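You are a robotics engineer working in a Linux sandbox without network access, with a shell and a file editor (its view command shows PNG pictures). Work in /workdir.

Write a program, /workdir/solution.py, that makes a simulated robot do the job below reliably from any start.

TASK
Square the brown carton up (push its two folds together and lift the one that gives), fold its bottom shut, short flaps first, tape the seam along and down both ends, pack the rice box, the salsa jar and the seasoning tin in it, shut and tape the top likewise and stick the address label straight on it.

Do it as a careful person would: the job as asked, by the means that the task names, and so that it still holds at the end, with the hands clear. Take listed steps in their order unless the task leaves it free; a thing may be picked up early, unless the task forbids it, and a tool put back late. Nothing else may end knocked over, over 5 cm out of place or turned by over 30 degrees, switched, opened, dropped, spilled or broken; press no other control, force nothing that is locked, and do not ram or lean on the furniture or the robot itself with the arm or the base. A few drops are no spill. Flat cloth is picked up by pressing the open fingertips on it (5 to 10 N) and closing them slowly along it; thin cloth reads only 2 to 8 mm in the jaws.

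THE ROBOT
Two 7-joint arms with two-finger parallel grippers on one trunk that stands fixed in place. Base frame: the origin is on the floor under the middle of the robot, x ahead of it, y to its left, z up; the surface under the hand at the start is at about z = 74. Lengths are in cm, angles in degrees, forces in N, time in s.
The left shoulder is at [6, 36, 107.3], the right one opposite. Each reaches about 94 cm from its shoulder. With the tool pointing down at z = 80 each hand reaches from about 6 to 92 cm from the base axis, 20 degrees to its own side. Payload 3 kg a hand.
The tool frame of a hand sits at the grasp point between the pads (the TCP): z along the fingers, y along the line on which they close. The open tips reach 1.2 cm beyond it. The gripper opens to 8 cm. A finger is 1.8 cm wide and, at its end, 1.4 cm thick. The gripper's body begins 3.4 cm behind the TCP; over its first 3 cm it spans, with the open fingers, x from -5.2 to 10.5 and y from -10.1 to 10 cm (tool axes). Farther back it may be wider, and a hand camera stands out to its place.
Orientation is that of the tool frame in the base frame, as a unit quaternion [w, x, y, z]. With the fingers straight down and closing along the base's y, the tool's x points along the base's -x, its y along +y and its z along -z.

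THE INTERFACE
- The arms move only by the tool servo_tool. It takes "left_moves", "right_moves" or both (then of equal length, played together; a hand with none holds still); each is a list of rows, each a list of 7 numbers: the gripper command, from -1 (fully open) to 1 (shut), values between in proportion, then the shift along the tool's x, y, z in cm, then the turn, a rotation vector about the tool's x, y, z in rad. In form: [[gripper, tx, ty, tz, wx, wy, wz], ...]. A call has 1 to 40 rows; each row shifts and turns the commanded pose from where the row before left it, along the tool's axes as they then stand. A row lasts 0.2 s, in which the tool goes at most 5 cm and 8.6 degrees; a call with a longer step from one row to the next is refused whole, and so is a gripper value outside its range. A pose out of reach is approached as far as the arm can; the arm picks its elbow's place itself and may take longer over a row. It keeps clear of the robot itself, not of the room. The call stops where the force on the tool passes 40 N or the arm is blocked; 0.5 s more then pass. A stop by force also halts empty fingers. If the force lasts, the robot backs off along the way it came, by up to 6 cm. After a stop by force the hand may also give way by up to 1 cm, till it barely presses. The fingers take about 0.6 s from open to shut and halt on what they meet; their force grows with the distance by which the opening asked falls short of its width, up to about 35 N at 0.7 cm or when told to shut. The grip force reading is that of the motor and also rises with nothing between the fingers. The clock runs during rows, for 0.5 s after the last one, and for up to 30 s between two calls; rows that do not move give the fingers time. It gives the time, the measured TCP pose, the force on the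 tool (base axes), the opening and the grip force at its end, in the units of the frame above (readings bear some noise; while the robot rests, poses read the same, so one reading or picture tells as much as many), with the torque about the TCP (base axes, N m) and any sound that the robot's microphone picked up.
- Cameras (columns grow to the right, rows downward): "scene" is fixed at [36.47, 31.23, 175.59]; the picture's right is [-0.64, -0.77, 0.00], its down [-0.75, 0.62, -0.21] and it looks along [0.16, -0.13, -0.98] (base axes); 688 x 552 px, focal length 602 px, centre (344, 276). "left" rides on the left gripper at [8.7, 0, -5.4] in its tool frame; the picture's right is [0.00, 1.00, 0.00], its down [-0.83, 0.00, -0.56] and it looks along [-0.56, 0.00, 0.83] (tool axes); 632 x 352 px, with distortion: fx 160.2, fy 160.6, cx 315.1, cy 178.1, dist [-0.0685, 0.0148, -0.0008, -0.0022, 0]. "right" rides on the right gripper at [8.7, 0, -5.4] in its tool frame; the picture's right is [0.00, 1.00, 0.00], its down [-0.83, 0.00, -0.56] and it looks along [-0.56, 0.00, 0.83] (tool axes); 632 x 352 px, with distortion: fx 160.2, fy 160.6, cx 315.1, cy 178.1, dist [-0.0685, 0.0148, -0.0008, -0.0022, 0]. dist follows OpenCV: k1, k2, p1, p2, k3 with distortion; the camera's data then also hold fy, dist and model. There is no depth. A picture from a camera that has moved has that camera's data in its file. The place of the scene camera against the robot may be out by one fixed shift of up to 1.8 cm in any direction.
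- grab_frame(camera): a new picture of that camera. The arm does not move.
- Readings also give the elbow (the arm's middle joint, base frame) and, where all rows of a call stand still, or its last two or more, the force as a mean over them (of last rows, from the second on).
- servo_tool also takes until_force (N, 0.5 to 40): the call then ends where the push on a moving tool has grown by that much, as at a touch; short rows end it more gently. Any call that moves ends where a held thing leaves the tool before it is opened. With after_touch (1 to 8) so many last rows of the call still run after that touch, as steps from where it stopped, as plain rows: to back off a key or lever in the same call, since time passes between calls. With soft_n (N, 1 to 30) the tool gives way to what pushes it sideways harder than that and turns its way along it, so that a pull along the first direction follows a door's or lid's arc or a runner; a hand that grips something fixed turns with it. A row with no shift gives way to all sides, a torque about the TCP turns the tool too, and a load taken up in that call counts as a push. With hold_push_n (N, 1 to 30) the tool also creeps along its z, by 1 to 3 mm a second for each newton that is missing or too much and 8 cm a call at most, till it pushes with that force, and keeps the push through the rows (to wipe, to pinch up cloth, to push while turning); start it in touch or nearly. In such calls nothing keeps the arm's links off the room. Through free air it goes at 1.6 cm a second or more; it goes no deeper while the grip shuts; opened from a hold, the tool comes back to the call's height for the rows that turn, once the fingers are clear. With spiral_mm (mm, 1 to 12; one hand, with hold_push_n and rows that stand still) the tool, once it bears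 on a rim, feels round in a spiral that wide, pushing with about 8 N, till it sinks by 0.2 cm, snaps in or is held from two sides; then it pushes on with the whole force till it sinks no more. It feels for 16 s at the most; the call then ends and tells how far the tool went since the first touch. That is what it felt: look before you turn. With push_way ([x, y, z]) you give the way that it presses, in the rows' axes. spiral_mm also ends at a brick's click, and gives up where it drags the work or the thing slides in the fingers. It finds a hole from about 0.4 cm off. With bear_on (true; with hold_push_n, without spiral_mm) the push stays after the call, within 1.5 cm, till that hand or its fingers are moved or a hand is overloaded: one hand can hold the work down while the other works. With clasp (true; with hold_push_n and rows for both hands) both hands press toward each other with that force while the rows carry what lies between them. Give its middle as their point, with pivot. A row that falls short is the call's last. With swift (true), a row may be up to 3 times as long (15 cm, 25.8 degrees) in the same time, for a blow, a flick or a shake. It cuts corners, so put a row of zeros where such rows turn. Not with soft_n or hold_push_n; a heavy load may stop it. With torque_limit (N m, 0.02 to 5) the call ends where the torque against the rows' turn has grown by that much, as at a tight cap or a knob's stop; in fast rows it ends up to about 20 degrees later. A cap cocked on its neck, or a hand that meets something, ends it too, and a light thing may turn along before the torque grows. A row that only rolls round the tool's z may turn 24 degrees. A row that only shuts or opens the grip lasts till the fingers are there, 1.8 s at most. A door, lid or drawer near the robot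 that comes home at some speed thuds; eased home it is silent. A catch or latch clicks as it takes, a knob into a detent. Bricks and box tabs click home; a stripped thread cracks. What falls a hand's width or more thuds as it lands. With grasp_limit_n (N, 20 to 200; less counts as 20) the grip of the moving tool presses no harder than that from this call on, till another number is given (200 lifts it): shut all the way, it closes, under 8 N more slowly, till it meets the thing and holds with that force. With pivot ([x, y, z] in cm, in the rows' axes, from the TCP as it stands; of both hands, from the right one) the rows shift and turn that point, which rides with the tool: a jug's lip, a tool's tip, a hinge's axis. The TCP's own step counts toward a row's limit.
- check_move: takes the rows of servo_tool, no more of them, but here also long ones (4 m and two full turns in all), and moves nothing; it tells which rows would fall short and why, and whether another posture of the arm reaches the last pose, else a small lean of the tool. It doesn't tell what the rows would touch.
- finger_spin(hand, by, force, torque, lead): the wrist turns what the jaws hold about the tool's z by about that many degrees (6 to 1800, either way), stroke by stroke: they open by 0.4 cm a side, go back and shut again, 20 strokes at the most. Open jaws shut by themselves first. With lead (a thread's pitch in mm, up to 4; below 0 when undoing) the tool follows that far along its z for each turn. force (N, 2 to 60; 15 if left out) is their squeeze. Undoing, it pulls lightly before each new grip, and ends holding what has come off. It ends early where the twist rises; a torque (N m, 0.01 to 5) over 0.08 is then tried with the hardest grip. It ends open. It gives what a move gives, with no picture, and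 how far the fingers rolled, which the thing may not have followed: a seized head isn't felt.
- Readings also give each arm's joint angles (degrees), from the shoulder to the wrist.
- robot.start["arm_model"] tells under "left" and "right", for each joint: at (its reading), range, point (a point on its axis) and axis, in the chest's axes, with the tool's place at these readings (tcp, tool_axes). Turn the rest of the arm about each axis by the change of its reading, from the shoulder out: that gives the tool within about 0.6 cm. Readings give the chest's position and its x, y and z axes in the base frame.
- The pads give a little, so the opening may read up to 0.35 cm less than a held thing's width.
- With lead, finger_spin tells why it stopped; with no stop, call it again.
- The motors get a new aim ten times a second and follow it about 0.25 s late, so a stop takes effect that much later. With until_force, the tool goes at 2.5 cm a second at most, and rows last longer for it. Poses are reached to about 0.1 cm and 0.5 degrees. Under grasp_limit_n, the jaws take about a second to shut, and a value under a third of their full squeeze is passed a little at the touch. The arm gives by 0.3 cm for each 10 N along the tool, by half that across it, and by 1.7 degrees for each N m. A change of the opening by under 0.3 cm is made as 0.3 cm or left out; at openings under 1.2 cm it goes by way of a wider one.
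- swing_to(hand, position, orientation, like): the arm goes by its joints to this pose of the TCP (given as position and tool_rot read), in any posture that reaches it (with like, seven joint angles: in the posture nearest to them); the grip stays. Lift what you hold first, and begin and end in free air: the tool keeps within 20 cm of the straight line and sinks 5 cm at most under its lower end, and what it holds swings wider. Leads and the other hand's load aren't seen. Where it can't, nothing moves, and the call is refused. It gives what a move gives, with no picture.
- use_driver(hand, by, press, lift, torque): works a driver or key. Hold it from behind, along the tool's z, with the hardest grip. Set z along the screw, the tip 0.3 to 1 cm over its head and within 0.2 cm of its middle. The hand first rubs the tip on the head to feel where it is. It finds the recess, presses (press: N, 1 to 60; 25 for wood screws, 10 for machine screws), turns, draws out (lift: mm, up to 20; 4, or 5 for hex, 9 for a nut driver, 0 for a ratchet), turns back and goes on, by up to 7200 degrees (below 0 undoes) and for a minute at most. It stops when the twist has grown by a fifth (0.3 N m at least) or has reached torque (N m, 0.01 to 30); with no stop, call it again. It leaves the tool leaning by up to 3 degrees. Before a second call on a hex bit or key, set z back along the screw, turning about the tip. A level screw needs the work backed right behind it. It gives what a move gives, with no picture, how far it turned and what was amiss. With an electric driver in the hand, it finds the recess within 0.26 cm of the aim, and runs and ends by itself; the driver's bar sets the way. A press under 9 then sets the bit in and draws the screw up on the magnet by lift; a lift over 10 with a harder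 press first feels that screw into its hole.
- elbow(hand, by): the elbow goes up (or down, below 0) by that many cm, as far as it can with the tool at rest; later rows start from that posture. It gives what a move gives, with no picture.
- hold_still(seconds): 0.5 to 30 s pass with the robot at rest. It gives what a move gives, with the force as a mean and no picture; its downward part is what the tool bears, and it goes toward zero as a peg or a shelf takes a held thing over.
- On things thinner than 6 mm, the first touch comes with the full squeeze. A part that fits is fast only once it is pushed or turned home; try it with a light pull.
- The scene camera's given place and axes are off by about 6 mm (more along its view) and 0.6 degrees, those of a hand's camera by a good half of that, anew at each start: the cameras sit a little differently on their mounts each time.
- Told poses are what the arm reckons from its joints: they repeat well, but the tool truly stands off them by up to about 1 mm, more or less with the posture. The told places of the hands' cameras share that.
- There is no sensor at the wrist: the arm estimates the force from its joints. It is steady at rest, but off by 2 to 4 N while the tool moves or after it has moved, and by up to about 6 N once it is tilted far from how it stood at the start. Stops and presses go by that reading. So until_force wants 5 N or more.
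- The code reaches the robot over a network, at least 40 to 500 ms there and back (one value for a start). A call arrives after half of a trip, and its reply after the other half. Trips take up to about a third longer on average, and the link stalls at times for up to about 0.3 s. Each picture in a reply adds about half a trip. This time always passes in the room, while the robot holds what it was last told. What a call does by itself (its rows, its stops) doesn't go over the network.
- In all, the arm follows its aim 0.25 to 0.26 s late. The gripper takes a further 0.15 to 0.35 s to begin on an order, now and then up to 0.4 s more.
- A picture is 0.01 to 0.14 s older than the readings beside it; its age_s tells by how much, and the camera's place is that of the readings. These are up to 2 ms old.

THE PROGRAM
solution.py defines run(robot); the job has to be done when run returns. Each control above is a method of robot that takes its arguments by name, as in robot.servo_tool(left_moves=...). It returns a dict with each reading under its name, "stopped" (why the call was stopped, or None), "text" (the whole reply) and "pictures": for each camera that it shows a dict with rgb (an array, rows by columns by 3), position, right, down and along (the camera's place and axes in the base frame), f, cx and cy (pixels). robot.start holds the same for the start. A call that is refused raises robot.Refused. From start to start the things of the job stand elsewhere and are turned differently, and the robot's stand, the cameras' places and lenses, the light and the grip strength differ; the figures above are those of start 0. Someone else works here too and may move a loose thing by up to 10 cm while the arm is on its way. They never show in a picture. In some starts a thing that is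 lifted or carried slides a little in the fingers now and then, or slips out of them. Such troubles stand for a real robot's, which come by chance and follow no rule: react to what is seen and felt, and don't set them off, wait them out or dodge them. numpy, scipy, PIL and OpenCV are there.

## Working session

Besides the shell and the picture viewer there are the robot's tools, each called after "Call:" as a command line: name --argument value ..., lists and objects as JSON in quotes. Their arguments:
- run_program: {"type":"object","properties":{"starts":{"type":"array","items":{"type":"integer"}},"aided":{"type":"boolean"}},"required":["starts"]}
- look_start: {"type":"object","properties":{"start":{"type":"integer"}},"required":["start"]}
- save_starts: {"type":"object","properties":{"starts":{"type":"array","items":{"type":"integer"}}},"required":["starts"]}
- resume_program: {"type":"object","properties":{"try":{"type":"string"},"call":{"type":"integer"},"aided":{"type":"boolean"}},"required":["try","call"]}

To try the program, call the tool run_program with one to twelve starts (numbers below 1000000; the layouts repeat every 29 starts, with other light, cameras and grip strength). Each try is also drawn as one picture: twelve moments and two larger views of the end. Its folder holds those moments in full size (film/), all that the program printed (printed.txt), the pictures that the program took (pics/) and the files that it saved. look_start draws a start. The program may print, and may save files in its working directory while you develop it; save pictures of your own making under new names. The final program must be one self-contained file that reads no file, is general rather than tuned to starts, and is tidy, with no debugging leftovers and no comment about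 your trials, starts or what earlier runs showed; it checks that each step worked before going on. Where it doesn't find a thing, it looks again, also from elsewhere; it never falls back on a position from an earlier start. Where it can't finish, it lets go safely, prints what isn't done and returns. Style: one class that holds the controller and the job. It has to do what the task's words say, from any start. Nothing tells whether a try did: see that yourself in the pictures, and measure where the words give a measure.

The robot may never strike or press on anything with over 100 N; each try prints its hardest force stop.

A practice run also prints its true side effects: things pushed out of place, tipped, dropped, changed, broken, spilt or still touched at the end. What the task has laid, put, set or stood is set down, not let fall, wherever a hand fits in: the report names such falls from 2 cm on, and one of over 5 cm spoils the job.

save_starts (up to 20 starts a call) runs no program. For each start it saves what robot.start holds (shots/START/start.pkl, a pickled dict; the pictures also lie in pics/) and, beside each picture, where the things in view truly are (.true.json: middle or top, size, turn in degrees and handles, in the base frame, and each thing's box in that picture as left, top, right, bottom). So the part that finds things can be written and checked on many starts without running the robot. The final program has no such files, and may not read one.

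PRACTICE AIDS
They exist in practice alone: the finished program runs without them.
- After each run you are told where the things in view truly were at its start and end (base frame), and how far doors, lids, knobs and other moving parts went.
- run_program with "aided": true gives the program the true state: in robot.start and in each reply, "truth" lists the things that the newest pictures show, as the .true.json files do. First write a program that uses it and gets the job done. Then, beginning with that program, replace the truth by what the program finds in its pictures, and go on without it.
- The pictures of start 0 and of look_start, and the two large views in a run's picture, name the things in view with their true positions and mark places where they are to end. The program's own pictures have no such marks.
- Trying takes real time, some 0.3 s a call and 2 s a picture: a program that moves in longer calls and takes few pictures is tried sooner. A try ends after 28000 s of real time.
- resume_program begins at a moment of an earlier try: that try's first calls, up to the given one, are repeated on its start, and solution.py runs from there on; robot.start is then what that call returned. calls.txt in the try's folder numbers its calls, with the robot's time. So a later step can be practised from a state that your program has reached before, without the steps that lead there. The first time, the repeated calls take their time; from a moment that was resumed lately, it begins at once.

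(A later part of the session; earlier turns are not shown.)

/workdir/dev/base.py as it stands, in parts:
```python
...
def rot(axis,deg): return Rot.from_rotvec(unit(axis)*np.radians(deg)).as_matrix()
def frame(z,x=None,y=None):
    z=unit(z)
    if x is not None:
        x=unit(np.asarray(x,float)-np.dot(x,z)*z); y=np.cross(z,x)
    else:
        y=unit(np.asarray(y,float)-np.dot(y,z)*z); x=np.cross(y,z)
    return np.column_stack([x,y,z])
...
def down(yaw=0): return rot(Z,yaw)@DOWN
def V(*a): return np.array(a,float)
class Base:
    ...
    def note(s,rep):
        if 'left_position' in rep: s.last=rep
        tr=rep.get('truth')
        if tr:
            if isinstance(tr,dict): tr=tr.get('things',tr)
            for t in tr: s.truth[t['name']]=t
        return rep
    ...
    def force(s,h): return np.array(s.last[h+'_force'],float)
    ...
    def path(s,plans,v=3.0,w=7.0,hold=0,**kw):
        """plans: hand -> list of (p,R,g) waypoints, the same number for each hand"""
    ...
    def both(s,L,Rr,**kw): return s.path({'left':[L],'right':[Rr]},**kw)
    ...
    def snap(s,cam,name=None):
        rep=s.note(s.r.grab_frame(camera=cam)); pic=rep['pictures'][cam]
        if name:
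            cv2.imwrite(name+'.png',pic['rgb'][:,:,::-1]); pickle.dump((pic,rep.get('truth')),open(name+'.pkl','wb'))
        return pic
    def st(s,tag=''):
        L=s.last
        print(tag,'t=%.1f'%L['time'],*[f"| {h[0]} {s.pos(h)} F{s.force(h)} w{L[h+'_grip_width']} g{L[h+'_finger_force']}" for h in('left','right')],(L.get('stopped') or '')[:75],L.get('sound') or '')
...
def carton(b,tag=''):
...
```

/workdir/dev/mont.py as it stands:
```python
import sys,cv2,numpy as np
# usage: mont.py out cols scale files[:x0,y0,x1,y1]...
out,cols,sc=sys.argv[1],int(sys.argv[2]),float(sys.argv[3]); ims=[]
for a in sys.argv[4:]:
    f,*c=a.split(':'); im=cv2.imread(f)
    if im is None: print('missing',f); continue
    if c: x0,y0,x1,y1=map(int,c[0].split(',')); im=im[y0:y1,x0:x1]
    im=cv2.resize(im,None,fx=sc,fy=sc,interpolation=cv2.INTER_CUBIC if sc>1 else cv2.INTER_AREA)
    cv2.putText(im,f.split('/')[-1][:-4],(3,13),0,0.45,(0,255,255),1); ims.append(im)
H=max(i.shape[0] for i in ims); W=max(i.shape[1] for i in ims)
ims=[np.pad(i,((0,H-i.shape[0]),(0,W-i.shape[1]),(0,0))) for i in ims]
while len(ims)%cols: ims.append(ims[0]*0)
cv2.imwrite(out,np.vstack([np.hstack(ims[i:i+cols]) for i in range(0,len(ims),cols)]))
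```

```bash
cd /workdir; cat > solution.py <<'EOF'
import sys,os
sys.path.insert(0,'/workdir/dev')
from base import *
def run(robot):
    b=Base(robot)
    cx=51.5; y0=12.5; g=0.0
    def W(th,psi,e,tl=None,tr=None):
        t,p=np.radians(th),np.radians(psi); a=t-p
        H=V(cx,y0,74.35)
        FL=H+23*V(0,np.cos(p),np.sin(p)); FR=H+16*V(0,-np.cos(a),np.sin(a))
        if tl is None: tl=np.interp(th-psi,[30,80],[0,45])
        if tr is None: tr=np.interp(psi,[20,70],[0,45])
        RL=rot(X,-tl)@frame(-Z,x=Y); RR=rot(X,tr)@frame(-Z,x=-Y)
        k=np.interp(th,[2,60],[0,0.3])
        pl=FL+Y*(k-e)-RL@V(-0.9,0,np.interp(psi,[0,10],[1.0,0.4])); pr=FR-Y*(k-e)-RR@V(-0.9,0,0.45)
        return (pl,RL,g),(pr,RR,g)
    l,r=W(2,0,-1.0)
    b.path({'left':[(l[0]+Z*20,l[1],g),(l[0]+Z*2,),l],'right':[(r[0]+Z*20,r[1],g),(r[0]+Z*2,),r]})
    b.both(*W(2,0,1.05),hold=2,v=0.5); b.st()
    def level(th):
        t=np.radians(th); return np.degrees(np.arctan2(16*np.sin(t),23+16*np.cos(t)))
    def psi(th): return level(th)*np.interp(th,[10,50],[0,1])
    def sweep(ths,e=None):
        ws=[W(t,psi(t),np.interp(t,[6,12,20,30,50],[1.05,.7,.4,.25,0]) if e is None else e) for t in ths]
        b.path({'left':[w[0] for w in ws],'right':[w[1] for w in ws]},hold=2,v=1.0); b.st(ths[-1]); b.carton('psi%.0f'%psi(ths[-1]))
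    sweep([4,6,9,12,16,20]); sweep([25,30,35,40,45,50]); sweep(range(55,91,5)); b.snap('scene','s0')
    sweep(range(95,131,5)); b.snap('scene','s1');b.snap('right','r');b.snap('left','l')
    sweep(range(125,109,-5))
    for th,ps in ((100,30),(95,20),(90,10),(90,3)):
        l,r=W(th,ps,0,tl=50 if ps>8 else 25)
        if ps<8: l=(l[0]+Y*5+Z*2,l[1])
        b.both(l,r,v=1,hold=2); b.st(th); b.carton()
    b.both((l[0]+Y*5+Z*10,),(r[0]-Y*5+Z*5,)); b.carton()
    b.note(robot.hold_still(seconds=5)); b.carton(); b.snap('scene','s2')
EOF
```

```text
(no output)
```

Call:
run_program --starts '[28]' --aided true

```text
start 28: the program ran to its end; ended at 38 s after 18 calls; force stops 0; side effects: none; picture: runs/009_start28/film.png
truly, at the start (base frame, cm): brown carton middle [51.5, 24.0, 74.2], turned -90.0 degrees; rice box middle [50.7, 58.5, 77.6], turned -49.0 degrees; brown carton inside top [47.0, 24.0, 82.3], turned -90.0 degrees; salsa jar middle [41.0, -9.8, 77.5], turned -90.0 degrees; seasoning tin middle [65.2, 42.9, 77.7], turned -22.0 degrees; address label middle [62.0, 53.0, 81.5], turned -90.0 degrees; brown carton back wall middle [51.5, 8.0, 75.1], turned to 178.0 degrees (shut 90.0, open 0.0); brown carton back bottom flap middle [42.4, 8.0, 75.1], turned to 0.0 degrees (shut 90.0, open 0.0); brown carton back top flap middle [60.6, 8.0, 75.1], turned to 0.0 degrees (shut 90.0, open 0.0); brown carton front bottom flap middle [42.4, 24.0, 74.2], turned to 0.0 degrees (shut 90.0, open 0.0); brown carton left wall middle [51.5, 27.5, 74.8], turned to 2.0 degrees (shut 90.0, open 0.0); brown carton left bottom flap middle [42.7, 27.5, 74.8], turned to 0.0 degrees (shut 90.0, open 0.0); label feeder middle [64.6, 53.0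, 77.7], turned -90.0 degrees; brown carton front top flap middle [60.6, 24.0, 74.2], turned to 0.0 degrees (shut 90.0, open 0.0); brown carton left top flap middle [60.2, 27.5, 74.8], turned to 0.0 degrees (shut 90.0, open 0.0); red tape gun middle [55.4, -18.1, 76.9], turned 10.0 degrees
truly, at the end (base frame, cm): brown carton middle [51.3, 24.1, 74.2], turned -90.0 degrees; rice box middle [50.8, 60.0, 77.6], turned -43.0 degrees; brown carton inside top [46.8, 24.2, 82.3], turned -90.0 degrees; salsa jar middle [41.0, -9.8, 77.5], turned -90.0 degrees; seasoning tin middle [65.2, 42.9, 77.7], turned -22.0 degrees; address label middle [62.0, 53.0, 81.5], turned -90.0 degrees; brown carton left wall middle [51.3, 33.6, 82.1], turned to 74.1 degrees (shut 90.0, open 0.0); brown carton right wall middle [51.3, 10.3, 82.0], turned to 74.1 degrees (shut 90.0, open 0.0); brown carton back wall middle [51.3, 19.8, 89.9], turned to 105.9 degrees (shut 90.0, open 0.0); brown carton left top flap middle [60.1, 33.6, 82.1], turned to 0.0 degrees (shut 90.0, open 0.0); brown carton right top flap middle [60.0, 10.3, 82.0], turned to -0.0 degrees (shut 90.0, open 0.0); brown carton left bottom flap middle [42.6, 33.7, 82.1], turned to 0.0 degrees (shut 90.0, open 0.0); brown carton right bottom flap middle [42.5, 10.3, 82.0], turned to -0.0 degrees (shut 90.0, open 0.0); brown carton back top flap middle [60.4, 19.8, 89.9], turned to 0.0 degrees (shut 90.0, open 0.0); label feeder middle [64.6, 53.0, 77.7], turned -90.0 degrees; brown carton back bottom flap middle [42.2, 19.8, 89.9], turned to 0.0 degrees (shut 90.0, open 0.0)
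truly, parts that move: brown carton back wall turns from 90 (shut) to 0 (open) degrees: 178 at the start, 47.9 to 178 on the way, 105.9 at the end; brown carton back bottom flap turns from 90 (shut) to 0 (open) degrees: 0 at the start, 0 to 0 on the way, 0 at the end; brown carton back top flap turns from 90 (shut) to 0 (open) degrees: 0 at the start, 0 to 0 on the way, 0 at the end; brown carton front bottom flap turns from 90 (shut) to 0 (open) degrees: 0 at the start, 0 to 0 on the way, 0 at the end; brown carton left wall turns from 90 (shut) to 0 (open) degrees: 2 at the start, 2 to 132.1 on the way, 74.1 at the end; brown carton left bottom flap turns from 90 (shut) to 0 (open) degrees: 0 at the start, 0 to 0 on the way, 0 at the end; brown carton front top flap turns from 90 (shut) to 0 (open) degrees: 0 at the start, 0 to 0.1 on the way, 0 at the end; brown carton left top flap turns from 90 (shut) to 0 (open) degrees: 0 at the start, 0 to 0 on the way, 0 at the end
 t=6.7 | l [51.51 36.3  75.45] F[ 0.9 25.3  0.6] w4.0 g0.0 | r [51.58 -4.4  75.27] F[ -2.  -24.5   4.2] w4.02 g0.4  
20 t=9.0 | l [51.45 36.35 76.04] F[-0.2  8.9 -2. ] w4.0 g0.0 | r [51.48 -3.72 79.68] F[ 0.8 -6.8  0.6] w4.0 g0.0  
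    psi2  baB0 baT0 baW160 frB0 frT0 leB0 leT0 leW20 | [51.4, 23.9, 74.5] y-90.0 t2
50 t=11.9 | l [51.45 35.25 82.68] F[ 0.7  2.8 -1.6] w4.0 g0.1 | r [51.49 -2.75 82.7 ] F[-1.5 -1.5 -1. ] w4.0 g0.0  
    psi20  baB0 baT0 baW134 frB0 frT0 leB0 leT0 leW46 | [51.3, 23.4, 78.0] y-90.0 t18
90 t=14.5 | l [51.53 32.7  87.55] F[ 0.1  2.2 -1.4] w4.02 g0.4 | r [51.5   2.02 87.87] F[ 0.3 -2.6  1.9] w4.0 g0.5  
    psi35  baB0 baT0 baW90 frB0 frT0 leB0 leT0 leW90 | [51.4, 21.8, 80.5] y-90.0 t33
130 t=18.5 | l [51.51 30.29 90.03] F[-0.3  1.8 -1.3] w4.0 g0.1 | r [51.52 10.04 90.44] F[0.7 0.3 0.9] w4.0 g0.0  
    psi44  baB0 baT0 baW48 frB0 frT0 leB0 leT0 leW132 | [51.3, 20.4, 82.0] y-90.0 t43
110 t=21.9 | l [51.47 31.21 89.17] F[ 1.2 -0.6 -0.1] w4.0 g0.3 | r [51.48  5.57 89.46] F[0.4 0.7 0.2] w4.0 g0.0  
    psi41  baB0 baT0 baW69 frB0 frT0 leB0 leT0 leW111 riB-0 riT-0 riW111 | [51.3, 20.9, 81.4] y-90.0 t39
100 t=24.0 | l [51.56 33.58 85.43] F[ 0.2  0.5 -0.7] w4.0 g0.1 | r [51.54  5.7  89.63] F[0.7 1.1 0.3] w4.0 g0.3  
      baB0 baT0 baW79 frB0 frT0 leB0 leT0 leW101 riB-0 riT-0 riW101 | [51.4, 22.0, 79.7] y-90.0 t29
95 t=26.1 | l [51.51 35.21 81.79] F[ 0.5 -0.5 -1.2] w4.0 g0.1 | r [51.52  7.05 90.25] F[-0.1  0.8 -0.3] w4.0 g0.0  
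      baB0 baT0 baW84 frB0 frT0 leB0 leT0 leW96 riB-0 riT-0 riW96 | [51.4, 22.8, 77.9] y-90.0 t19
90 t=28.2 | l [51.58 36.27 78.06] F[-0.1 -1.3  3.5] w4.0 g0.0 | r [51.54  8.42 90.55] F[0.5 1.6 0.4] w4.0 g0.0  
      baB0 baT0 baW89 frB0 frT0 leB0 leT0 leW91 riB-0 riT-0 riW91 | [51.4, 23.2, 76.0] y-90.0 t9
90 t=30.4 | l [51.55 41.82 77.95] F[0.  0.6 0.1] w4.0 g0.1 | r [51.52 10.37 90.83] F[-0.3  1.7 -0.3] w4.0 g0.3  
      baB0 baT0 baW94 frT0 leB0 leT0 leW86 riB-0 riT-0 riW86 | [51.3, 24.1, 74.2] y-90.0 t0
      baB0 baT0 baW106 frT0 leB0 leT0 leW74 riB-0 riT-0 riW74 | [51.3, 24.1, 74.2] y-90.0 t0
      baB0 baT0 baW106 frT0 leB0 leT0 leW74 riB-0 riT-0 riW74 | [51.3, 24.1, 74.2] y-90.0 t0
```

```bash
cd /workdir
cat > dev/ex.py <<'EOF'
from base import *
def square(b,cx,y0,top=150,shift=11.5):
    g=0.0
    def W(th,psi,e,sh=0,tl=None,tr=None):
        t,p=np.radians(th),np.radians(psi); a=t-p
        H=V(cx,y0+sh,74.35)
        FL=H+23*V(0,np.cos(p),np.sin(p)); FR=H+16*V(0,-np.cos(a),np.sin(a))
        if tl is None: tl=np.interp(th-psi,[30,80],[0,45])
        if tr is None: tr=np.interp(psi,[20,70],[0,45])
        RL=rot(X,-tl)@frame(-Z,x=Y); RR=rot(X,tr)@frame(-Z,x=-Y)
        k=np.interp(th,[2,60],[0,0.3])
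        pl=FL+Y*(k-e)-RL@V(-0.9,0,np.interp(psi,[0,10],[1.0,0.4])); pr=FR-Y*(k-e)-RR@V(-0.9,0,0.45)
        return (pl,RL,g),(pr,RR,g)
    l,r=W(2,0,-1.0)
    b.path({'left':[(l[0]+Z*20,l[1],g),(l[0]+Z*2,),l],'right':[(r[0]+Z*20,r[1],g),(r[0]+Z*2,),r]})
    b.both(*W(2,0,1.05),hold=2,v=0.5); b.st()
    def psi(th): return np.interp(th,[10,30,50,90,130,160],[0,6,20,37,55,68])
    def sweep(ws,tag):
        b.path({'left':[w[0] for w in ws],'right':[w[1] for w in ws]},hold=2,v=1.0); b.st(tag); b.carton()
    def sh(t): return np.interp(t,[50,125],[0,shift])
    f=lambda ths:[W(t,psi(t),np.interp(t,[6,12,20,30,50],[1.05,.7,.4,.25,0]),sh(t)) for t in ths]
    sweep(f([4,6,9,12,16,20,25,30,35,40,45,50]),50)
    sweep(f(range(55,121,5)),120)
    sweep(f(list(range(125,top,5))+[top]),top); b.snap('scene','s1')
    sweep([W(t,np.interp(t,[95,top],[60,psi(top)]),0,shift,tl=45,tr=45) for t in range(top-5,99,-5)],100)
    sweep([W(t,p,0,shift,tl=45,tr=tr) for t,p,tr in ((97,65,42),(95,72,38),(93,80,35),(92,86,34))],92)
    l,r=b.cmd['left'][0],b.cmd['right'][0]
    b.both((l+Y*4,),(r-Y*2,),v=0.5,hold=2); b.st(); b.carton()
    b.both((l+Y*4+Z*3,),(r-Y*3+Z*14,)); b.carton(); b.snap('scene','s2')
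def roll(b,c,grip_off,c2,a0=-45,a1=45,t=50,half=8.2,lift=3,sq=0.7):
    """c: carton centre now; c2: its centre after"""
    g=0.0-0.65
    def W(cc,a,d,turned):
        out=[]
        for sg in (1,-1):
            R=rot(Y,a)@rot(X,-sg*t)@frame(-Z,x=sg*Y)
            out.append((cc+rot(Y,turned)@grip_off+Y*sg*(half+d)-R@V(-0.9,0,1.2),R,g))
        return out
    def run(ws,tag,**kw):
        b.path({'left':[w[0] for w in ws],'right':[w[1] for w in ws]},hold=2,**kw); b.st(tag); b.carton()
    run([W(c+Z*6,a0,5,0),W(c,a0,3,0)],'pre')
    run([W(c,a0,-sq,0)],'clasp',v=0.7)
    hi=max(c[2],c2[2],74+17.5)+0.5
    ws=[W(V(c[0],c[1],hi),a0,-sq,0)]
    for k in np.linspace(0,1,16)[1:]:
        cc=c+(c2-c)*k; cc[2]=hi; ws.append(W(cc,a0+(a1-a0)*k,-sq,(a1-a0)*k))
    run(ws,'turned',v=2)
    run([W(c2+Z*0.1,a1,-sq,a1-a0)],'down',v=1)
    run([W(c2+Z*0.1,a1,3,a1-a0),W(c2+Z*12,a1,5,a1-a0)],'free',v=1.5)
EOF
cat > solution.py <<'EOF'
import sys,os
sys.path.insert(0,'/workdir/dev')
from ex import *
def run(robot):
    b=Base(robot)
    square(b,51.5,12.5)
    roll(b,V(51.5,16,85.7),V(0,0,2),V(51.5,14,87.1))
    b.snap('scene','s3')
    for t in b.last['truth']:
        if 'wall' in t['name'] or t['name']=='brown carton': print(t['name'],t['centre'],t.get('pivot'))
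EOF
```

```text
(no output)
```

Call:
run_program --starts '[28]' --aided true

```text
start 28: the program ran to its end; ended at 49 s after 17 calls; force stops 5, the hardest at 57 N; side effects: none; picture: runs/010_start28/film.png
truly, at the start (base frame, cm): brown carton middle [51.5, 24.0, 74.2], turned -90.0 degrees; rice box middle [50.7, 58.5, 77.6], turned -49.0 degrees; brown carton inside top [47.0, 24.0, 82.3], turned -90.0 degrees; salsa jar middle [41.0, -9.8, 77.5], turned -90.0 degrees; seasoning tin middle [65.2, 42.9, 77.7], turned -22.0 degrees; address label middle [62.0, 53.0, 81.5], turned -90.0 degrees; brown carton back wall middle [51.5, 8.0, 75.1], turned to 178.0 degrees (shut 90.0, open 0.0); brown carton back bottom flap middle [42.4, 8.0, 75.1], turned to 0.0 degrees (shut 90.0, open 0.0); brown carton back top flap middle [60.6, 8.0, 75.1], turned to 0.0 degrees (shut 90.0, open 0.0); brown carton front bottom flap middle [42.4, 24.0, 74.2], turned to 0.0 degrees (shut 90.0, open 0.0); brown carton left wall middle [51.5, 27.5, 74.8], turned to 2.0 degrees (shut 90.0, open 0.0); brown carton left bottom flap middle [42.7, 27.5, 74.8], turned to 0.0 degrees (shut 90.0, open 0.0); label feeder middle [64.6, 53.0, 77.7], turned -90.0 degrees; brown carton front top flap middle [60.6, 24.0, 74.2], turned to 0.0 degrees (shut 90.0, open 0.0); brown carton left top flap middle [60.2, 27.5, 74.8], turned to 0.0 degrees (shut 90.0, open 0.0); red tape gun middle [55.4, -18.1, 76.9], turned 10.0 degrees
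truly, at the end (base frame, cm): brown carton middle [50.1, 23.8, 74.2], turned -79.0 degrees; rice box middle [50.7, 58.5, 77.6], turned -49.0 degrees; brown carton inside top [45.7, 22.9, 82.3], turned -79.0 degrees; salsa jar middle [41.0, -9.8, 77.5], turned -90.0 degrees; seasoning tin middle [65.2, 42.9, 77.7], turned -22.0 degrees; address label middle [62.0, 53.0, 81.5], turned -90.0 degrees; brown carton back wall middle [52.2, 12.3, 85.5], turned to 136.9 degrees (shut 90.0, open 0.0); brown carton left wall middle [49.0, 29.5, 80.0], turned to 43.1 degrees (shut 90.0, open 0.0); brown carton left top flap middle [57.6, 31.1, 80.0], turned to 0.4 degrees (shut 90.0, open 0.0); brown carton back bottom flap middle [43.2, 10.6, 85.5], turned to 0.0 degrees (shut 90.0, open 0.0); brown carton right wall middle [53.3, 6.6, 79.7], turned to 43.1 degrees (shut 90.0, open 0.0); brown carton back top flap middle [61.2, 14.0, 85.5], turned to 0.0 degrees (shut 90.0, open 0.0); brown carton right bottom flap middle [44.7, 5.0, 79.7], turned to 0.6 degrees (shut 90.0, open 0.0); brown carton right top flap middle [61.9, 8.2, 79.7], turned to 0.3 degrees (shut 90.0, open 0.0); brown carton left bottom flap middle [40.4, 27.9, 80.0], turned to 0.1 degrees (shut 90.0, open 0.0); brown carton front top flap middle [59.0, 25.4, 74.2], turned to 0.0 degrees (shut 90.0, open 0.0)
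truly, parts that move: brown carton back wall turns from 90 (shut) to 0 (open) degrees: 178 at the start, 45 to 178 on the way, 136.9 at the end; brown carton back bottom flap turns from 90 (shut) to 0 (open) degrees: 0 at the start, 0 to 0 on the way, 0 at the end; brown carton back top flap turns from 90 (shut) to 0 (open) degrees: 0 at the start, 0 to 0 on the way, 0 at the end; brown carton front bottom flap turns from 90 (shut) to 0 (open) degrees: 0 at the start, 0 to 0 on the way, 0 at the end; brown carton left wall turns from 90 (shut) to 0 (open) degrees: 2 at the start, 2 to 135 on the way, 43.1 at the end; brown carton left bottom flap turns from 90 (shut) to 0 (open) degrees: 0 at the start, 0 to 0.1 on the way, 0.1 at the end; brown carton front top flap turns from 90 (shut) to 0 (open) degrees: 0 at the start, 0 to 0.1 on the way, 0 at the end; brown carton left top flap turns from 90 (shut) to 0 (open) degrees: 0 at the start, 0 to 0.4 on the way, 0.4 at the end
baB0 baT0 baW58 frB0 frT0 leB0 leT0 leW122 | [51.4, 30.1, 82.8] y-90.0 t49
150 t=20.1 | l [51.82 38.   95.58] F[1.8 2.5 4.2] w4.0 g0.1 | r [52.12 19.46 89.23] F[ 0.9 -0.2  1.4] w4.0 g0.1 stopped in row 8 (left hand): the force on the tool passed its limit at 49  
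      baB0 baT0 baW46 frB0 frT0 leB0 leT0 leW134 | [51.8, 32.1, 84.6] y-89.0 t67
100 t=21.8 | l [51.92 37.32 95.91] F[-0.1  1.7  2.9] w4.0 g0.0 | r [51.95 19.33 89.03] F[1.2 0.3 1.3] w4.02 g0.5 stopped in row 4 (left hand): the force on the tool passed its limit at 45  
      baB0 baT0 baW45 frB0 frT0 leB0 leT0 leW135 riB-0 riW135 | [51.8, 31.8, 84.8] y-90.0 t69
92 t=27.5 | l [51.51 26.85 96.68] F[ 0.5 -0.4 -0.5] w4.0 g0.0 | r [51.41  6.81 75.96] F[1.3 2.8 1.9] w4.0 g0.0  
      baB0 baT0 baW90 frB0 frT0 leB0 leT0 leW90 riB0 riW90 | [51.4, 25.2, 85.9] y90.0 t90
 t=30.1 | l [51.43 30.75 96.73] F[ 0.8 -0.6  0.1] w4.0 g0.1 | r [51.43  4.83 76.01] F[0.2 1.7 0.7] w4.0 g0.1  
      baB0 baT0 baW100 frB0 frT0 leB0 leT0 leW80 riB0 riW80 | [51.4, 27.2, 85.6] y-90.0 t80
      baB0 baT0 baW102 frB0 frT0 leB0 leT0 leW78 riB0 riW78 | [51.4, 27.6, 85.6] y-90.0 t78
pre t=38.2 | l [51.58 31.21 98.61] F[ 1.2 -1.6  0. ] w6.59 g0.1 | r [51.4   2.99 91.24] F[ 1.3 -0.3  1.7] w6.59 g0.0 stopped in row 4 (left hand): the force on the tool passed its limit at 50  
      baB0 baT0 baW105 frB0 frT0 leB0 leT0 leW75 | [51.4, 27.4, 85.4] y-89.0 t75
clasp t=39.9 | l [51.69 31.18 98.64] F[0.7 1.  4.3] w6.58 g0.0 | r [51.42  3.47 90.82] F[1.4 0.2 1.3] w6.59 g0.1 stopped in row 4 (left hand): the force on the tool passed its limit at 57  
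      baB0 baT0 baW105 frB0 frT0 leB0 leT0 leW75 | [51.4, 27.4, 85.4] y-89.0 t75
turned t=41.0 | l [51.64 30.54 98.84] F[ 0.4 -0.2 -0.4] w6.59 g0.1 | r [51.44  4.   91.36] F[2.  0.6 1.5] w6.59 g0.1 stopped in row 3 (left hand): the force on the tool passed its limit at 45  
      baB0 baT0 baW108 frB0 frT0 leB0 leT0 leW72 | [51.3, 26.2, 85.3] y-89.0 t72
down t=44.8 | l [53.67 23.01 87.26] F[-0.4 -1.  -1.8] w6.59 g0.1 | r [53.58  4.96 87.32] F[0.4 1.1 2.2] w6.59 g0.0  
      baB0 baT0 baW151 frB0 frT0 leB0 leT0 leW29 | [50.0, 23.7, 75.1] y-79.0 t4
free t=48.3 | l [53.58 28.65 99.14] F[ 0.4 -2.1 -2.6] w6.59 g0.0 | r [53.6  -0.72 99.2 ] F[0.5 2.6 0.5] w6.59 g0.2  
      baB0 baT0 baW137 frB0 frT0 leB0 leT0 leW43 | [50.1, 23.8, 74.2] y-79.0 t0
brown carton [50.1, 23.8, 74.2] None
brown carton back wall [52.2, 12.3, 85.5] [54.3, 1.0, 85.3]
brown carton left wall [49.0, 29.5, 80.0] [50.1, 23.6, 85.3]
```

```bash
cd /workdir
python3 - <<'EOF'
s=open('dev/ex.py').read()
s=s.replace("""b.snap('scene','s1')
""","""b.note(b.r.hold_still(seconds=25)); b.carton()
""")
s=s.replace("range(top-5,99,-5)","range(125,99,-5)")
s=s.replace("""    b.both((l+Y*4,),(r-Y*2,),v=0.5,hold=2); b.st(); b.carton()
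    b.both((l+Y*4+Z*3,),(r-Y*3+Z*14,)); b.carton(); b.snap('scene','s2')""","""    b.both((l+Y*6,),(r-Y*2,),v=0.5,hold=2); b.st(); b.carton()
    b.both((l+Y*9+Z*3,),(r-Y*3+Z*14,)); b.carton(); b.snap('scene','s2')""")
s=s.replace("run([W(c+Z*6,a0,5,0),W(c,a0,3,0)],'pre')","run([W(c+Z*8,a0,8,0),W(c,a0,6,0)],'pre')")
open('dev/ex.py','w').write(s)
EOF
sed -i 's/square(b,51.5,12.5)/square(b,51.5,12.5,top=131)/; s/V(51.5,16,85.7),V(0,0,2)/V(51.5,17.5,85.7),V(0,0,2)/' solution.py
```

```text
(no output)
```

Call:
run_program --starts '[28]' --aided true

```text
start 28: the program ran to its end; ended at 77 s after 17 calls; force stops 0; side effects: none; picture: runs/011_start28/film.png
truly, at the start (base frame, cm): brown carton middle [51.5, 24.0, 74.2], turned -90.0 degrees; rice box middle [50.7, 58.5, 77.6], turned -49.0 degrees; brown carton inside top [47.0, 24.0, 82.3], turned -90.0 degrees; salsa jar middle [41.0, -9.8, 77.5], turned -90.0 degrees; seasoning tin middle [65.2, 42.9, 77.7], turned -22.0 degrees; address label middle [62.0, 53.0, 81.5], turned -90.0 degrees; brown carton back wall middle [51.5, 8.0, 75.1], turned to 178.0 degrees (shut 90.0, open 0.0); brown carton back bottom flap middle [42.4, 8.0, 75.1], turned to 0.0 degrees (shut 90.0, open 0.0); brown carton back top flap middle [60.6, 8.0, 75.1], turned to 0.0 degrees (shut 90.0, open 0.0); brown carton front bottom flap middle [42.4, 24.0, 74.2], turned to 0.0 degrees (shut 90.0, open 0.0); brown carton left wall middle [51.5, 27.5, 74.8], turned to 2.0 degrees (shut 90.0, open 0.0); brown carton left bottom flap middle [42.7, 27.5, 74.8], turned to 0.0 degrees (shut 90.0, open 0.0); label feeder middle [64.6, 53.0, 77.7], turned -90.0 degrees; brown carton front top flap middle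 [60.6, 24.0, 74.2], turned to 0.0 degrees (shut 90.0, open 0.0); brown carton left top flap middle [60.2, 27.5, 74.8], turned to 0.0 degrees (shut 90.0, open 0.0); red tape gun middle [55.4, -18.1, 76.9], turned 10.0 degrees
truly, at the end (base frame, cm): brown carton middle [52.5, 21.6, 85.5], turned -82.0 degrees; rice box middle [50.7, 58.5, 77.6], turned -49.0 degrees; brown carton inside top [49.1, 13.1, 87.4], turned -82.0 degrees; salsa jar middle [41.0, -9.8, 77.5], turned -90.0 degrees; seasoning tin middle [65.2, 42.9, 77.7], turned -22.0 degrees; address label middle [62.0, 53.0, 81.5], turned -90.0 degrees; brown carton left wall middle [53.2, 16.1, 96.9], turned to 76.3 degrees (shut 90.0, open 0.0); brown carton left top flap middle [61.8, 17.3, 96.9], turned to 0.0 degrees (shut 90.0, open 0.0); brown carton back wall middle [54.6, 5.3, 85.6], turned to 103.7 degrees (shut 90.0, open 0.0); brown carton back bottom flap middle [45.6, 4.1, 85.6], turned to 0.0 degrees (shut 90.0, open 0.0); brown carton left bottom flap middle [44.5, 15.0, 96.9], turned to 0.0 degrees (shut 90.0, open 0.0); brown carton front top flap middle [61.5, 22.8, 85.5], turned to 0.1 degrees (shut 90.0, open 0.0); brown carton back top flap middle [63.7, 6.6, 85.6], turned to -0.0 degrees (shut 90.0, open 0.0); brown carton front bottom flap middle [43.4, 20.3, 85.5], turned to 0.0 degrees (shut 90.0, open 0.0); red tape gun middle [55.4, -18.1, 76.9], turned 10.0 degrees; label feeder middle [64.6, 53.0, 77.7], turned -90.0 degrees
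truly, parts that move: brown carton back wall turns from 90 (shut) to 0 (open) degrees: 178 at the start, 46.7 to 178 on the way, 103.7 at the end; brown carton back bottom flap turns from 90 (shut) to 0 (open) degrees: 0 at the start, 0 to 0 on the way, 0 at the end; brown carton back top flap turns from 90 (shut) to 0 (open) degrees: 0 at the start, 0 to 0 on the way, -0 at the end; brown carton front bottom flap turns from 90 (shut) to 0 (open) degrees: 0 at the start, 0 to 0 on the way, 0 at the end; brown carton left wall turns from 90 (shut) to 0 (open) degrees: 2 at the start, 2 to 133.3 on the way, 76.3 at the end; brown carton left bottom flap turns from 90 (shut) to 0 (open) degrees: 0 at the start, 0 to 0 on the way, 0 at the end; brown carton front top flap turns from 90 (shut) to 0 (open) degrees: 0 at the start, 0 to 0.1 on the way, 0.1 at the end; brown carton left top flap turns from 90 (shut) to 0 (open) degrees: 0 at the start, 0 to 0 on the way, 0 at the end
w4.02 g0.6  
50 t=11.0 | l [51.45 35.29 82.64] F[ 0.   4.4 -1.2] w4.0 g0.0 | r [51.47 -2.72 82.73] F[ 0.1 -1.   0.3] w4.0 g0.3  
      baB0 baT0 baW134 frB0 frT0 leB0 leT0 leW46 | [51.4, 23.4, 78.0] y-90.0 t18
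120 t=17.6 | l [51.5  39.1  91.95] F[ 1.1  0.8 -0.8] w4.0 g0.0 | r [51.53 16.25 89.43] F[1.1 0.  0.5] w4.0 g0.0  
      baB0 baT0 baW58 frB0 frT0 leB0 leT0 leW122 | [51.5, 30.2, 82.8] y-90.0 t49
131 t=19.5 | l [51.53 38.32 93.09] F[0.  1.7 0.1] w4.0 g0.0 | r [51.51 18.62 89.82] F[ 1.8 -0.3  0.1] w4.0 g0.1  
      baB0 baT0 baW47 frB0 frT0 leB0 leT0 leW133 | [51.5, 30.1, 83.4] y-90.0 t54
      baB0 baT0 baW47 frB0 frT0 leB0 leT0 leW133 | [51.5, 30.1, 83.4] y-90.0 t54
100 t=48.6 | l [51.54 37.01 93.79] F[1.1 2.3 0.2] w4.0 g0.1 | r [51.52 10.57 84.5 ] F[0.4 1.4 1.9] w4.0 g0.1  
      baB0 baT0 baW79 frB0 frT0 leB0 leT0 leW101 | [51.5, 29.4, 83.8] y-90.0 t57
92 t=52.3 | l [51.59 27.04 97.55] F[ 0.1  3.3 12.6] w4.0 g0.1 | r [51.67  6.38 76.05] F[ 1.6 -9.5  3.4] w4.0 g0.1  
      baB0 baT0 baW84 frB0 frT0 leB0 leT0 leW96 | [51.6, 24.6, 85.8] y-90.0 t85
 t=55.8 | l [51.53 32.76 97.01] F[-0.4 -1.9  0.3] w4.0 g0.0 | r [51.49  4.72 75.94] F[0.8 1.6 1.8] w4.0 g0.1  
      baB0 baT0 baW98 frB0 frT0 leB0 leT0 leW82 | [51.6, 25.4, 85.7] y-90.0 t82
      baB0 baT0 baW98 frB0 frT0 leB0 leT0 leW82 | [51.6, 25.4, 85.7] y-90.0 t82
pre t=63.3 | l [51.45 33.18 87.79] F[ 1.2 -0.1 -0.7] w6.59 g0.0 | r [51.4   1.75 87.71] F[1.9 1.8 2.6] w6.59 g0.1  
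      baB0 baT0 baW98 frB0 frT0 leB0 leT0 leW82 | [51.6, 25.4, 85.7] y-90.0 t82
clasp t=66.4 | l [51.41 26.52 87.83] F[ 2.1  3.  -2.3] w6.59 g0.1 | r [51.41  8.32 87.82] F[ 1.9 -1.6  3.3] w6.59 g0.0  
      baB0 baT0 baW118 frB0 frT0 leB0 leT0 leW62 | [52.6, 25.2, 90.8] y-100.0 t81
turned t=71.2 | l [53.56 22.99 92.02] F[-0.6 -0.2 -2.4] w6.59 g0.0 | r [53.59  4.75 92.07] F[0.6 1.1 2.6] w6.59 g0.1  
      baB0 baT-0 baW118 frB0 frT0 leB0 leT0 leW62 | [52.5, 21.0, 90.8] y-81.0 t81
down t=73.3 | l [53.57 23.07 87.18] F[-1.5  1.6 -0.4] w6.59 g0.1 | r [53.6   4.75 87.23] F[ 0.5 -2.1  2.7] w6.59 g0.0  
      baB0 baT-0 baW117 frB0 frT0 leB0 leT0 leW63 | [52.2, 21.7, 90.5] y-81.0 t81
free t=76.8 | l [53.59 28.72 99.11] F[-0.2 -1.6 -2.3] w6.59 g0.0 | r [53.57 -0.83 99.11] F[-0.8  2.1 -0.3] w6.59 g0.2  
      baB0 baT-0 baW104 frB0 frT0 leB0 leT0 leW76 | [52.5, 21.6, 85.5] y-82.0 t76
brown carton [52.5, 21.6, 85.5] None
brown carton left wall [53.2, 16.1, 96.9] [54.2, 8.2, 96.7]
brown carton back wall [54.6, 5.3, 85.6] [55.0, 2.8, 74.4]
```

```bash
cd /workdir/runs/011_start28; ls film; cat calls.txt | tail -8; python3 ../../dev/mont.py /tmp/m.png 3 0.75 $(ls film/* | tail -6)
```

```text
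00_0s.png
01_7s.png
02_18s.png
03_45s.png
04_52s.png
05_57s.png
06_58s.png
07_63s.png
08_71s.png
09_77s.png
10_77s.png
11_77s.png
10 57.5 s servo_tool
11 57.6 s grab_frame
12 63.3 s servo_tool
13 66.4 s servo_tool
14 71.2 s servo_tool
15 73.3 s servo_tool
16 76.8 s servo_tool
17 77.0 s grab_frame
```

View /tmp/m.png

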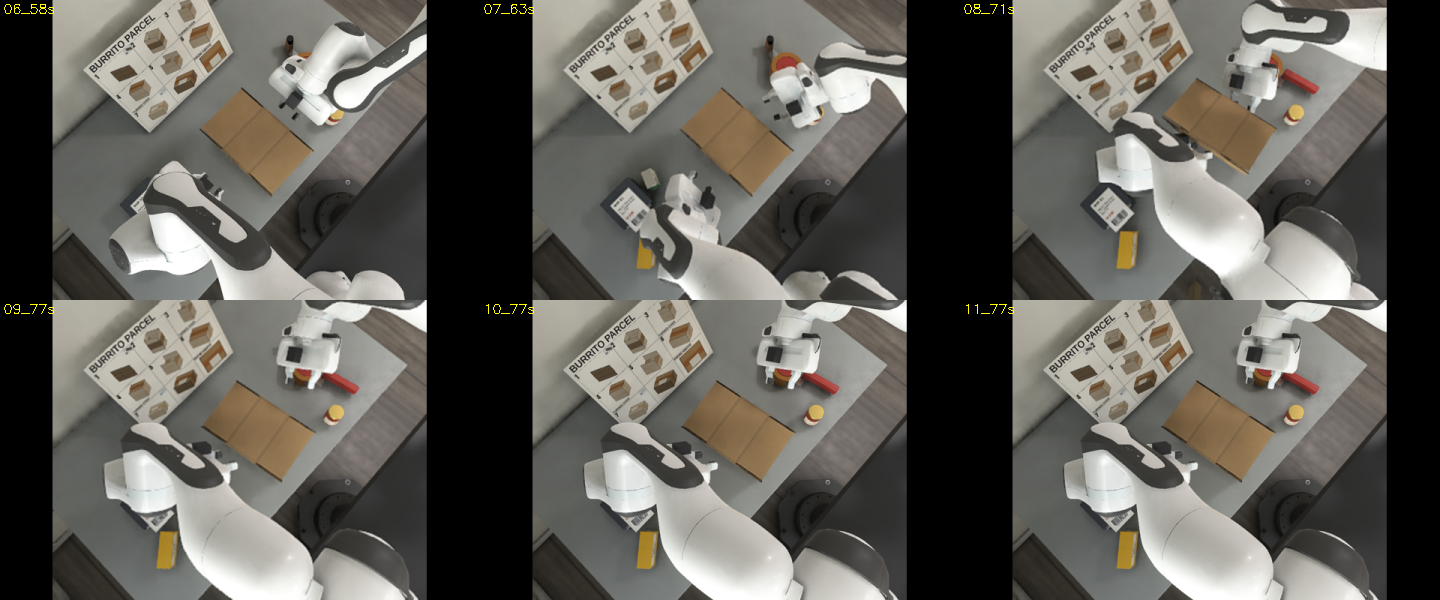

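```bash
cd /workdir; cat > solution.py <<'EOF'
import sys,os
sys.path.insert(0,'/workdir/dev')
from ex import *
def run(robot):
    b=Base(robot); b.g={'left':-.65,'right':-.65}
    l,r=b.pos('left'),b.pos('right')
    for d in (4.5,5.2,5.6,5.9,6.2,6.5):
        b.both((l-Y*d,),(r+Y*d,),v=0.5,hold=2); b.st(d); b.carton()
        if d==5.9: b.snap('left','l'); b.snap('right','r')
EOF
```

```text
(no output)
```

Call:
resume_program --try "011_start28" --call 12 --aided true

```text
start 28: the program ran to its end; ended at 73 s after 8 calls; force stops 0; side effects: parcel is still touched; parcel back is still touched; picture: runs/012_start28/film.png
truly, at the start (base frame, cm): brown carton middle [51.5, 24.0, 74.2], turned -90.0 degrees; rice box middle [50.7, 58.5, 77.6], turned -49.0 degrees; brown carton inside top [47.0, 24.0, 82.3], turned -90.0 degrees; salsa jar middle [41.0, -9.8, 77.5], turned -90.0 degrees; seasoning tin middle [65.2, 42.9, 77.7], turned -22.0 degrees; address label middle [62.0, 53.0, 81.5], turned -90.0 degrees; brown carton back wall middle [51.5, 8.0, 75.1], turned to 178.0 degrees (shut 90.0, open 0.0); brown carton back bottom flap middle [42.4, 8.0, 75.1], turned to 0.0 degrees (shut 90.0, open 0.0); brown carton back top flap middle [60.6, 8.0, 75.1], turned to 0.0 degrees (shut 90.0, open 0.0); brown carton front bottom flap middle [42.4, 24.0, 74.2], turned to 0.0 degrees (shut 90.0, open 0.0); brown carton left wall middle [51.5, 27.5, 74.8], turned to 2.0 degrees (shut 90.0, open 0.0); brown carton left bottom flap middle [42.7, 27.5, 74.8], turned to 0.0 degrees (shut 90.0, open 0.0); label feeder middle [64.6, 53.0, 77.7], turned -90.0 degrees; brown carton front top flap middle [60.6, 24.0, 74.2], turned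 to 0.0 degrees (shut 90.0, open 0.0); brown carton left top flap middle [60.2, 27.5, 74.8], turned to 0.0 degrees (shut 90.0, open 0.0); red tape gun middle [55.4, -18.1, 76.9], turned 10.0 degrees
truly, at the end (base frame, cm): brown carton middle [52.1, 25.2, 90.6], turned -96.0 degrees; rice box middle [50.7, 58.5, 77.6], turned -49.0 degrees; salsa jar middle [41.0, -9.8, 77.5], turned -90.0 degrees; seasoning tin middle [65.2, 42.9, 77.7], turned -22.0 degrees; address label middle [62.0, 53.0, 81.5], turned -90.0 degrees; brown carton back wall middle [50.5, 9.7, 85.8], turned to 113.5 degrees (shut 90.0, open 0.0); brown carton back top flap middle [59.6, 8.8, 85.8], turned to 0.0 degrees (shut 90.0, open 0.0); brown carton front bottom flap middle [43.0, 26.2, 90.6], turned to 0.0 degrees (shut 90.0, open 0.0); brown carton front top flap middle [61.1, 24.3, 90.6], turned to 0.1 degrees (shut 90.0, open 0.0); brown carton back bottom flap middle [41.4, 10.6, 85.8], turned to 0.0 degrees (shut 90.0, open 0.0); brown carton right wall middle [51.2, 16.4, 76.6], turned to 66.5 degrees (shut 90.0, open 0.0); brown carton left wall middle [51.4, 18.6, 99.8], turned to 66.5 degrees (shut 90.0, open 0.0); brown carton right top flap middle [59.9, 15.5, 76.6], turned to 0.0 degrees (shut 90.0, open 0.0); brown carton left bottom flap middle [42.7, 19.5, 99.8], turned to 0.0 degrees (shut 90.0, open 0.0); brown carton right bottom flap middle [42.5, 17.3, 76.6], turned to 0.1 degrees (shut 90.0, open 0.0); brown carton left top flap middle [60.1, 17.7, 99.8], turned to 0.0 degrees (shut 90.0, open 0.0)
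truly, parts that move: brown carton back wall turns from 90 (shut) to 0 (open) degrees: 178 at the start, 46.7 to 178 on the way, 113.5 at the end; brown carton back bottom flap turns from 90 (shut) to 0 (open) degrees: 0 at the start, 0 to 0 on the way, 0 at the end; brown carton back top flap turns from 90 (shut) to 0 (open) degrees: 0 at the start, 0 to 0 on the way, 0 at the end; brown carton front bottom flap turns from 90 (shut) to 0 (open) degrees: 0 at the start, 0 to 0 on the way, 0 at the end; brown carton left wall turns from 90 (shut) to 0 (open) degrees: 2 at the start, 2 to 133.3 on the way, 66.5 at the end; brown carton left bottom flap turns from 90 (shut) to 0 (open) degrees: 0 at the start, 0 to 0 on the way, 0 at the end; brown carton front top flap turns from 90 (shut) to 0 (open) degrees: 0 at the start, 0 to 0.1 on the way, 0.1 at the end; brown carton left top flap turns from 90 (shut) to 0 (open) degrees: 0 at the start, 0 to 0 on the way, 0 at the end
4.5 t=66.2 | l [51.38 28.67 87.77] F[ 1.9 -0.4 -1. ] w6.59 g0.1 | r [51.43  6.17 87.76] F[2.4 1.  1.9] w6.59 g0.0  
      baB0 baT0 baW98 frB0 frT0 leB0 leT0 leW82 | [51.6, 25.4, 85.7] y-90.0 t82
5.2 t=67.7 | l [51.47 27.92 87.78] F[ 1.4 -0.7 -1. ] w6.59 g0.1 | r [51.44  6.95 87.78] F[2.2 1.1 2.9] w6.59 g0.0  
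      baB0 baT0 baW98 frB0 frT0 leB0 leT0 leW82 | [51.6, 25.4, 85.7] y-90.0 t82
5.6 t=68.9 | l [51.44 27.64 87.8 ] F[ 2.3  2.3 -0.1] w6.61 g0.1 | r [51.42  7.27 87.78] F[ 1.2 -0.9  3. ] w6.59 g0.1  
      baB0 baT0 baW97 frB0 frT0 leB0 leT0 leW83 | [51.6, 25.4, 85.7] y-90.0 t83
5.9 t=70.2 | l [51.5  27.33 87.79] F[ 2.   2.2 -0.7] w6.59 g0.0 | r [51.42  7.6  87.82] F[ 0.7 -2.5  2.4] w6.59 g0.1  
      baB0 baT0 baW95 frB0 frT0 leB0 leT0 leW85 | [51.9, 25.4, 85.8] y-95.0 t85
6.2 t=72.0 | l [51.43 27.07 87.8 ] F[ 1.3  3.  -1.8] w6.59 g0.0 | r [51.43  7.85 87.8 ] F[ 2.4 -1.5  1.8] w6.59 g0.0  
      baB0 baT0 baW105 frB0 frT0 leB0 leT0 leW75 | [51.3, 25.5, 88.9] y-93.0 t87
6.5 t=73.3 | l [51.42 26.7  87.81] F[ 1.   1.8 -0.3] w6.59 g0.0 | r [51.4   8.19 87.8 ] F[ 2.4 -1.6  2.1] w6.59 g0.1  
      baB0 baT0 baW114 frB0 frT0 leB0 leT0 leW66 | [52.1, 25.2, 90.6] y-96.0 t84
```

```bash
cd /workdir; cat > solution.py <<'EOF'
import sys,os
sys.path.insert(0,'/workdir/dev')
from ex import *
def run(robot):
    b=Base(robot)
    def C(): 
        t=[t for t in b.last['truth'] if t['name'] in('brown carton back wall','brown carton left wall')][0]; return t['centre'],t['axis']
    def F(): return b.force('right')
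    for name,R,tip in (('flat',down(0),V(0,0,1.2)),('edge',rot(Y,50)@down(0),V(-.9,0,1.2)),('back',rot(X,15)@down(0),V(0,-5.4,1.2))):
        if name=='edge': R=rot(Y,-25)@down(0); tip=V(-.9,0,1.2)
        if (R@tip)[2]>(R@(tip*V(-1,-1,1)))[2]: tip=tip*V(-1,-1,1)
        p=V(51.5,12,75.3)-R@tip
        b.path({'right':[(p+Z*8,R,-1),(p+Z*0.6,)]},hold=2); f0=F()
        b.go('right',p-Z*1,until_force=10,v=0.3); p=b.pos('right'); b.go('right',p-Z*0.1,hold=2); print(name,p,F()-f0,C())
        p=b.cmd['right'][0]
        for d in (0.5,2,0):
            b.go('right',p+X*d,v=0.5,hold=2); print('  ',d,b.pos('right'),F()-f0,C())
        if name=='flat':
            for a in (10,0): b.go('right',None,rot(Z,a)@R,w=3,hold=2); print('  rot',a,F()-f0,b.last['right_wrist_torque'],C())
        b.go('right',p+Z*5)
EOF
```

```text
(no output)
```

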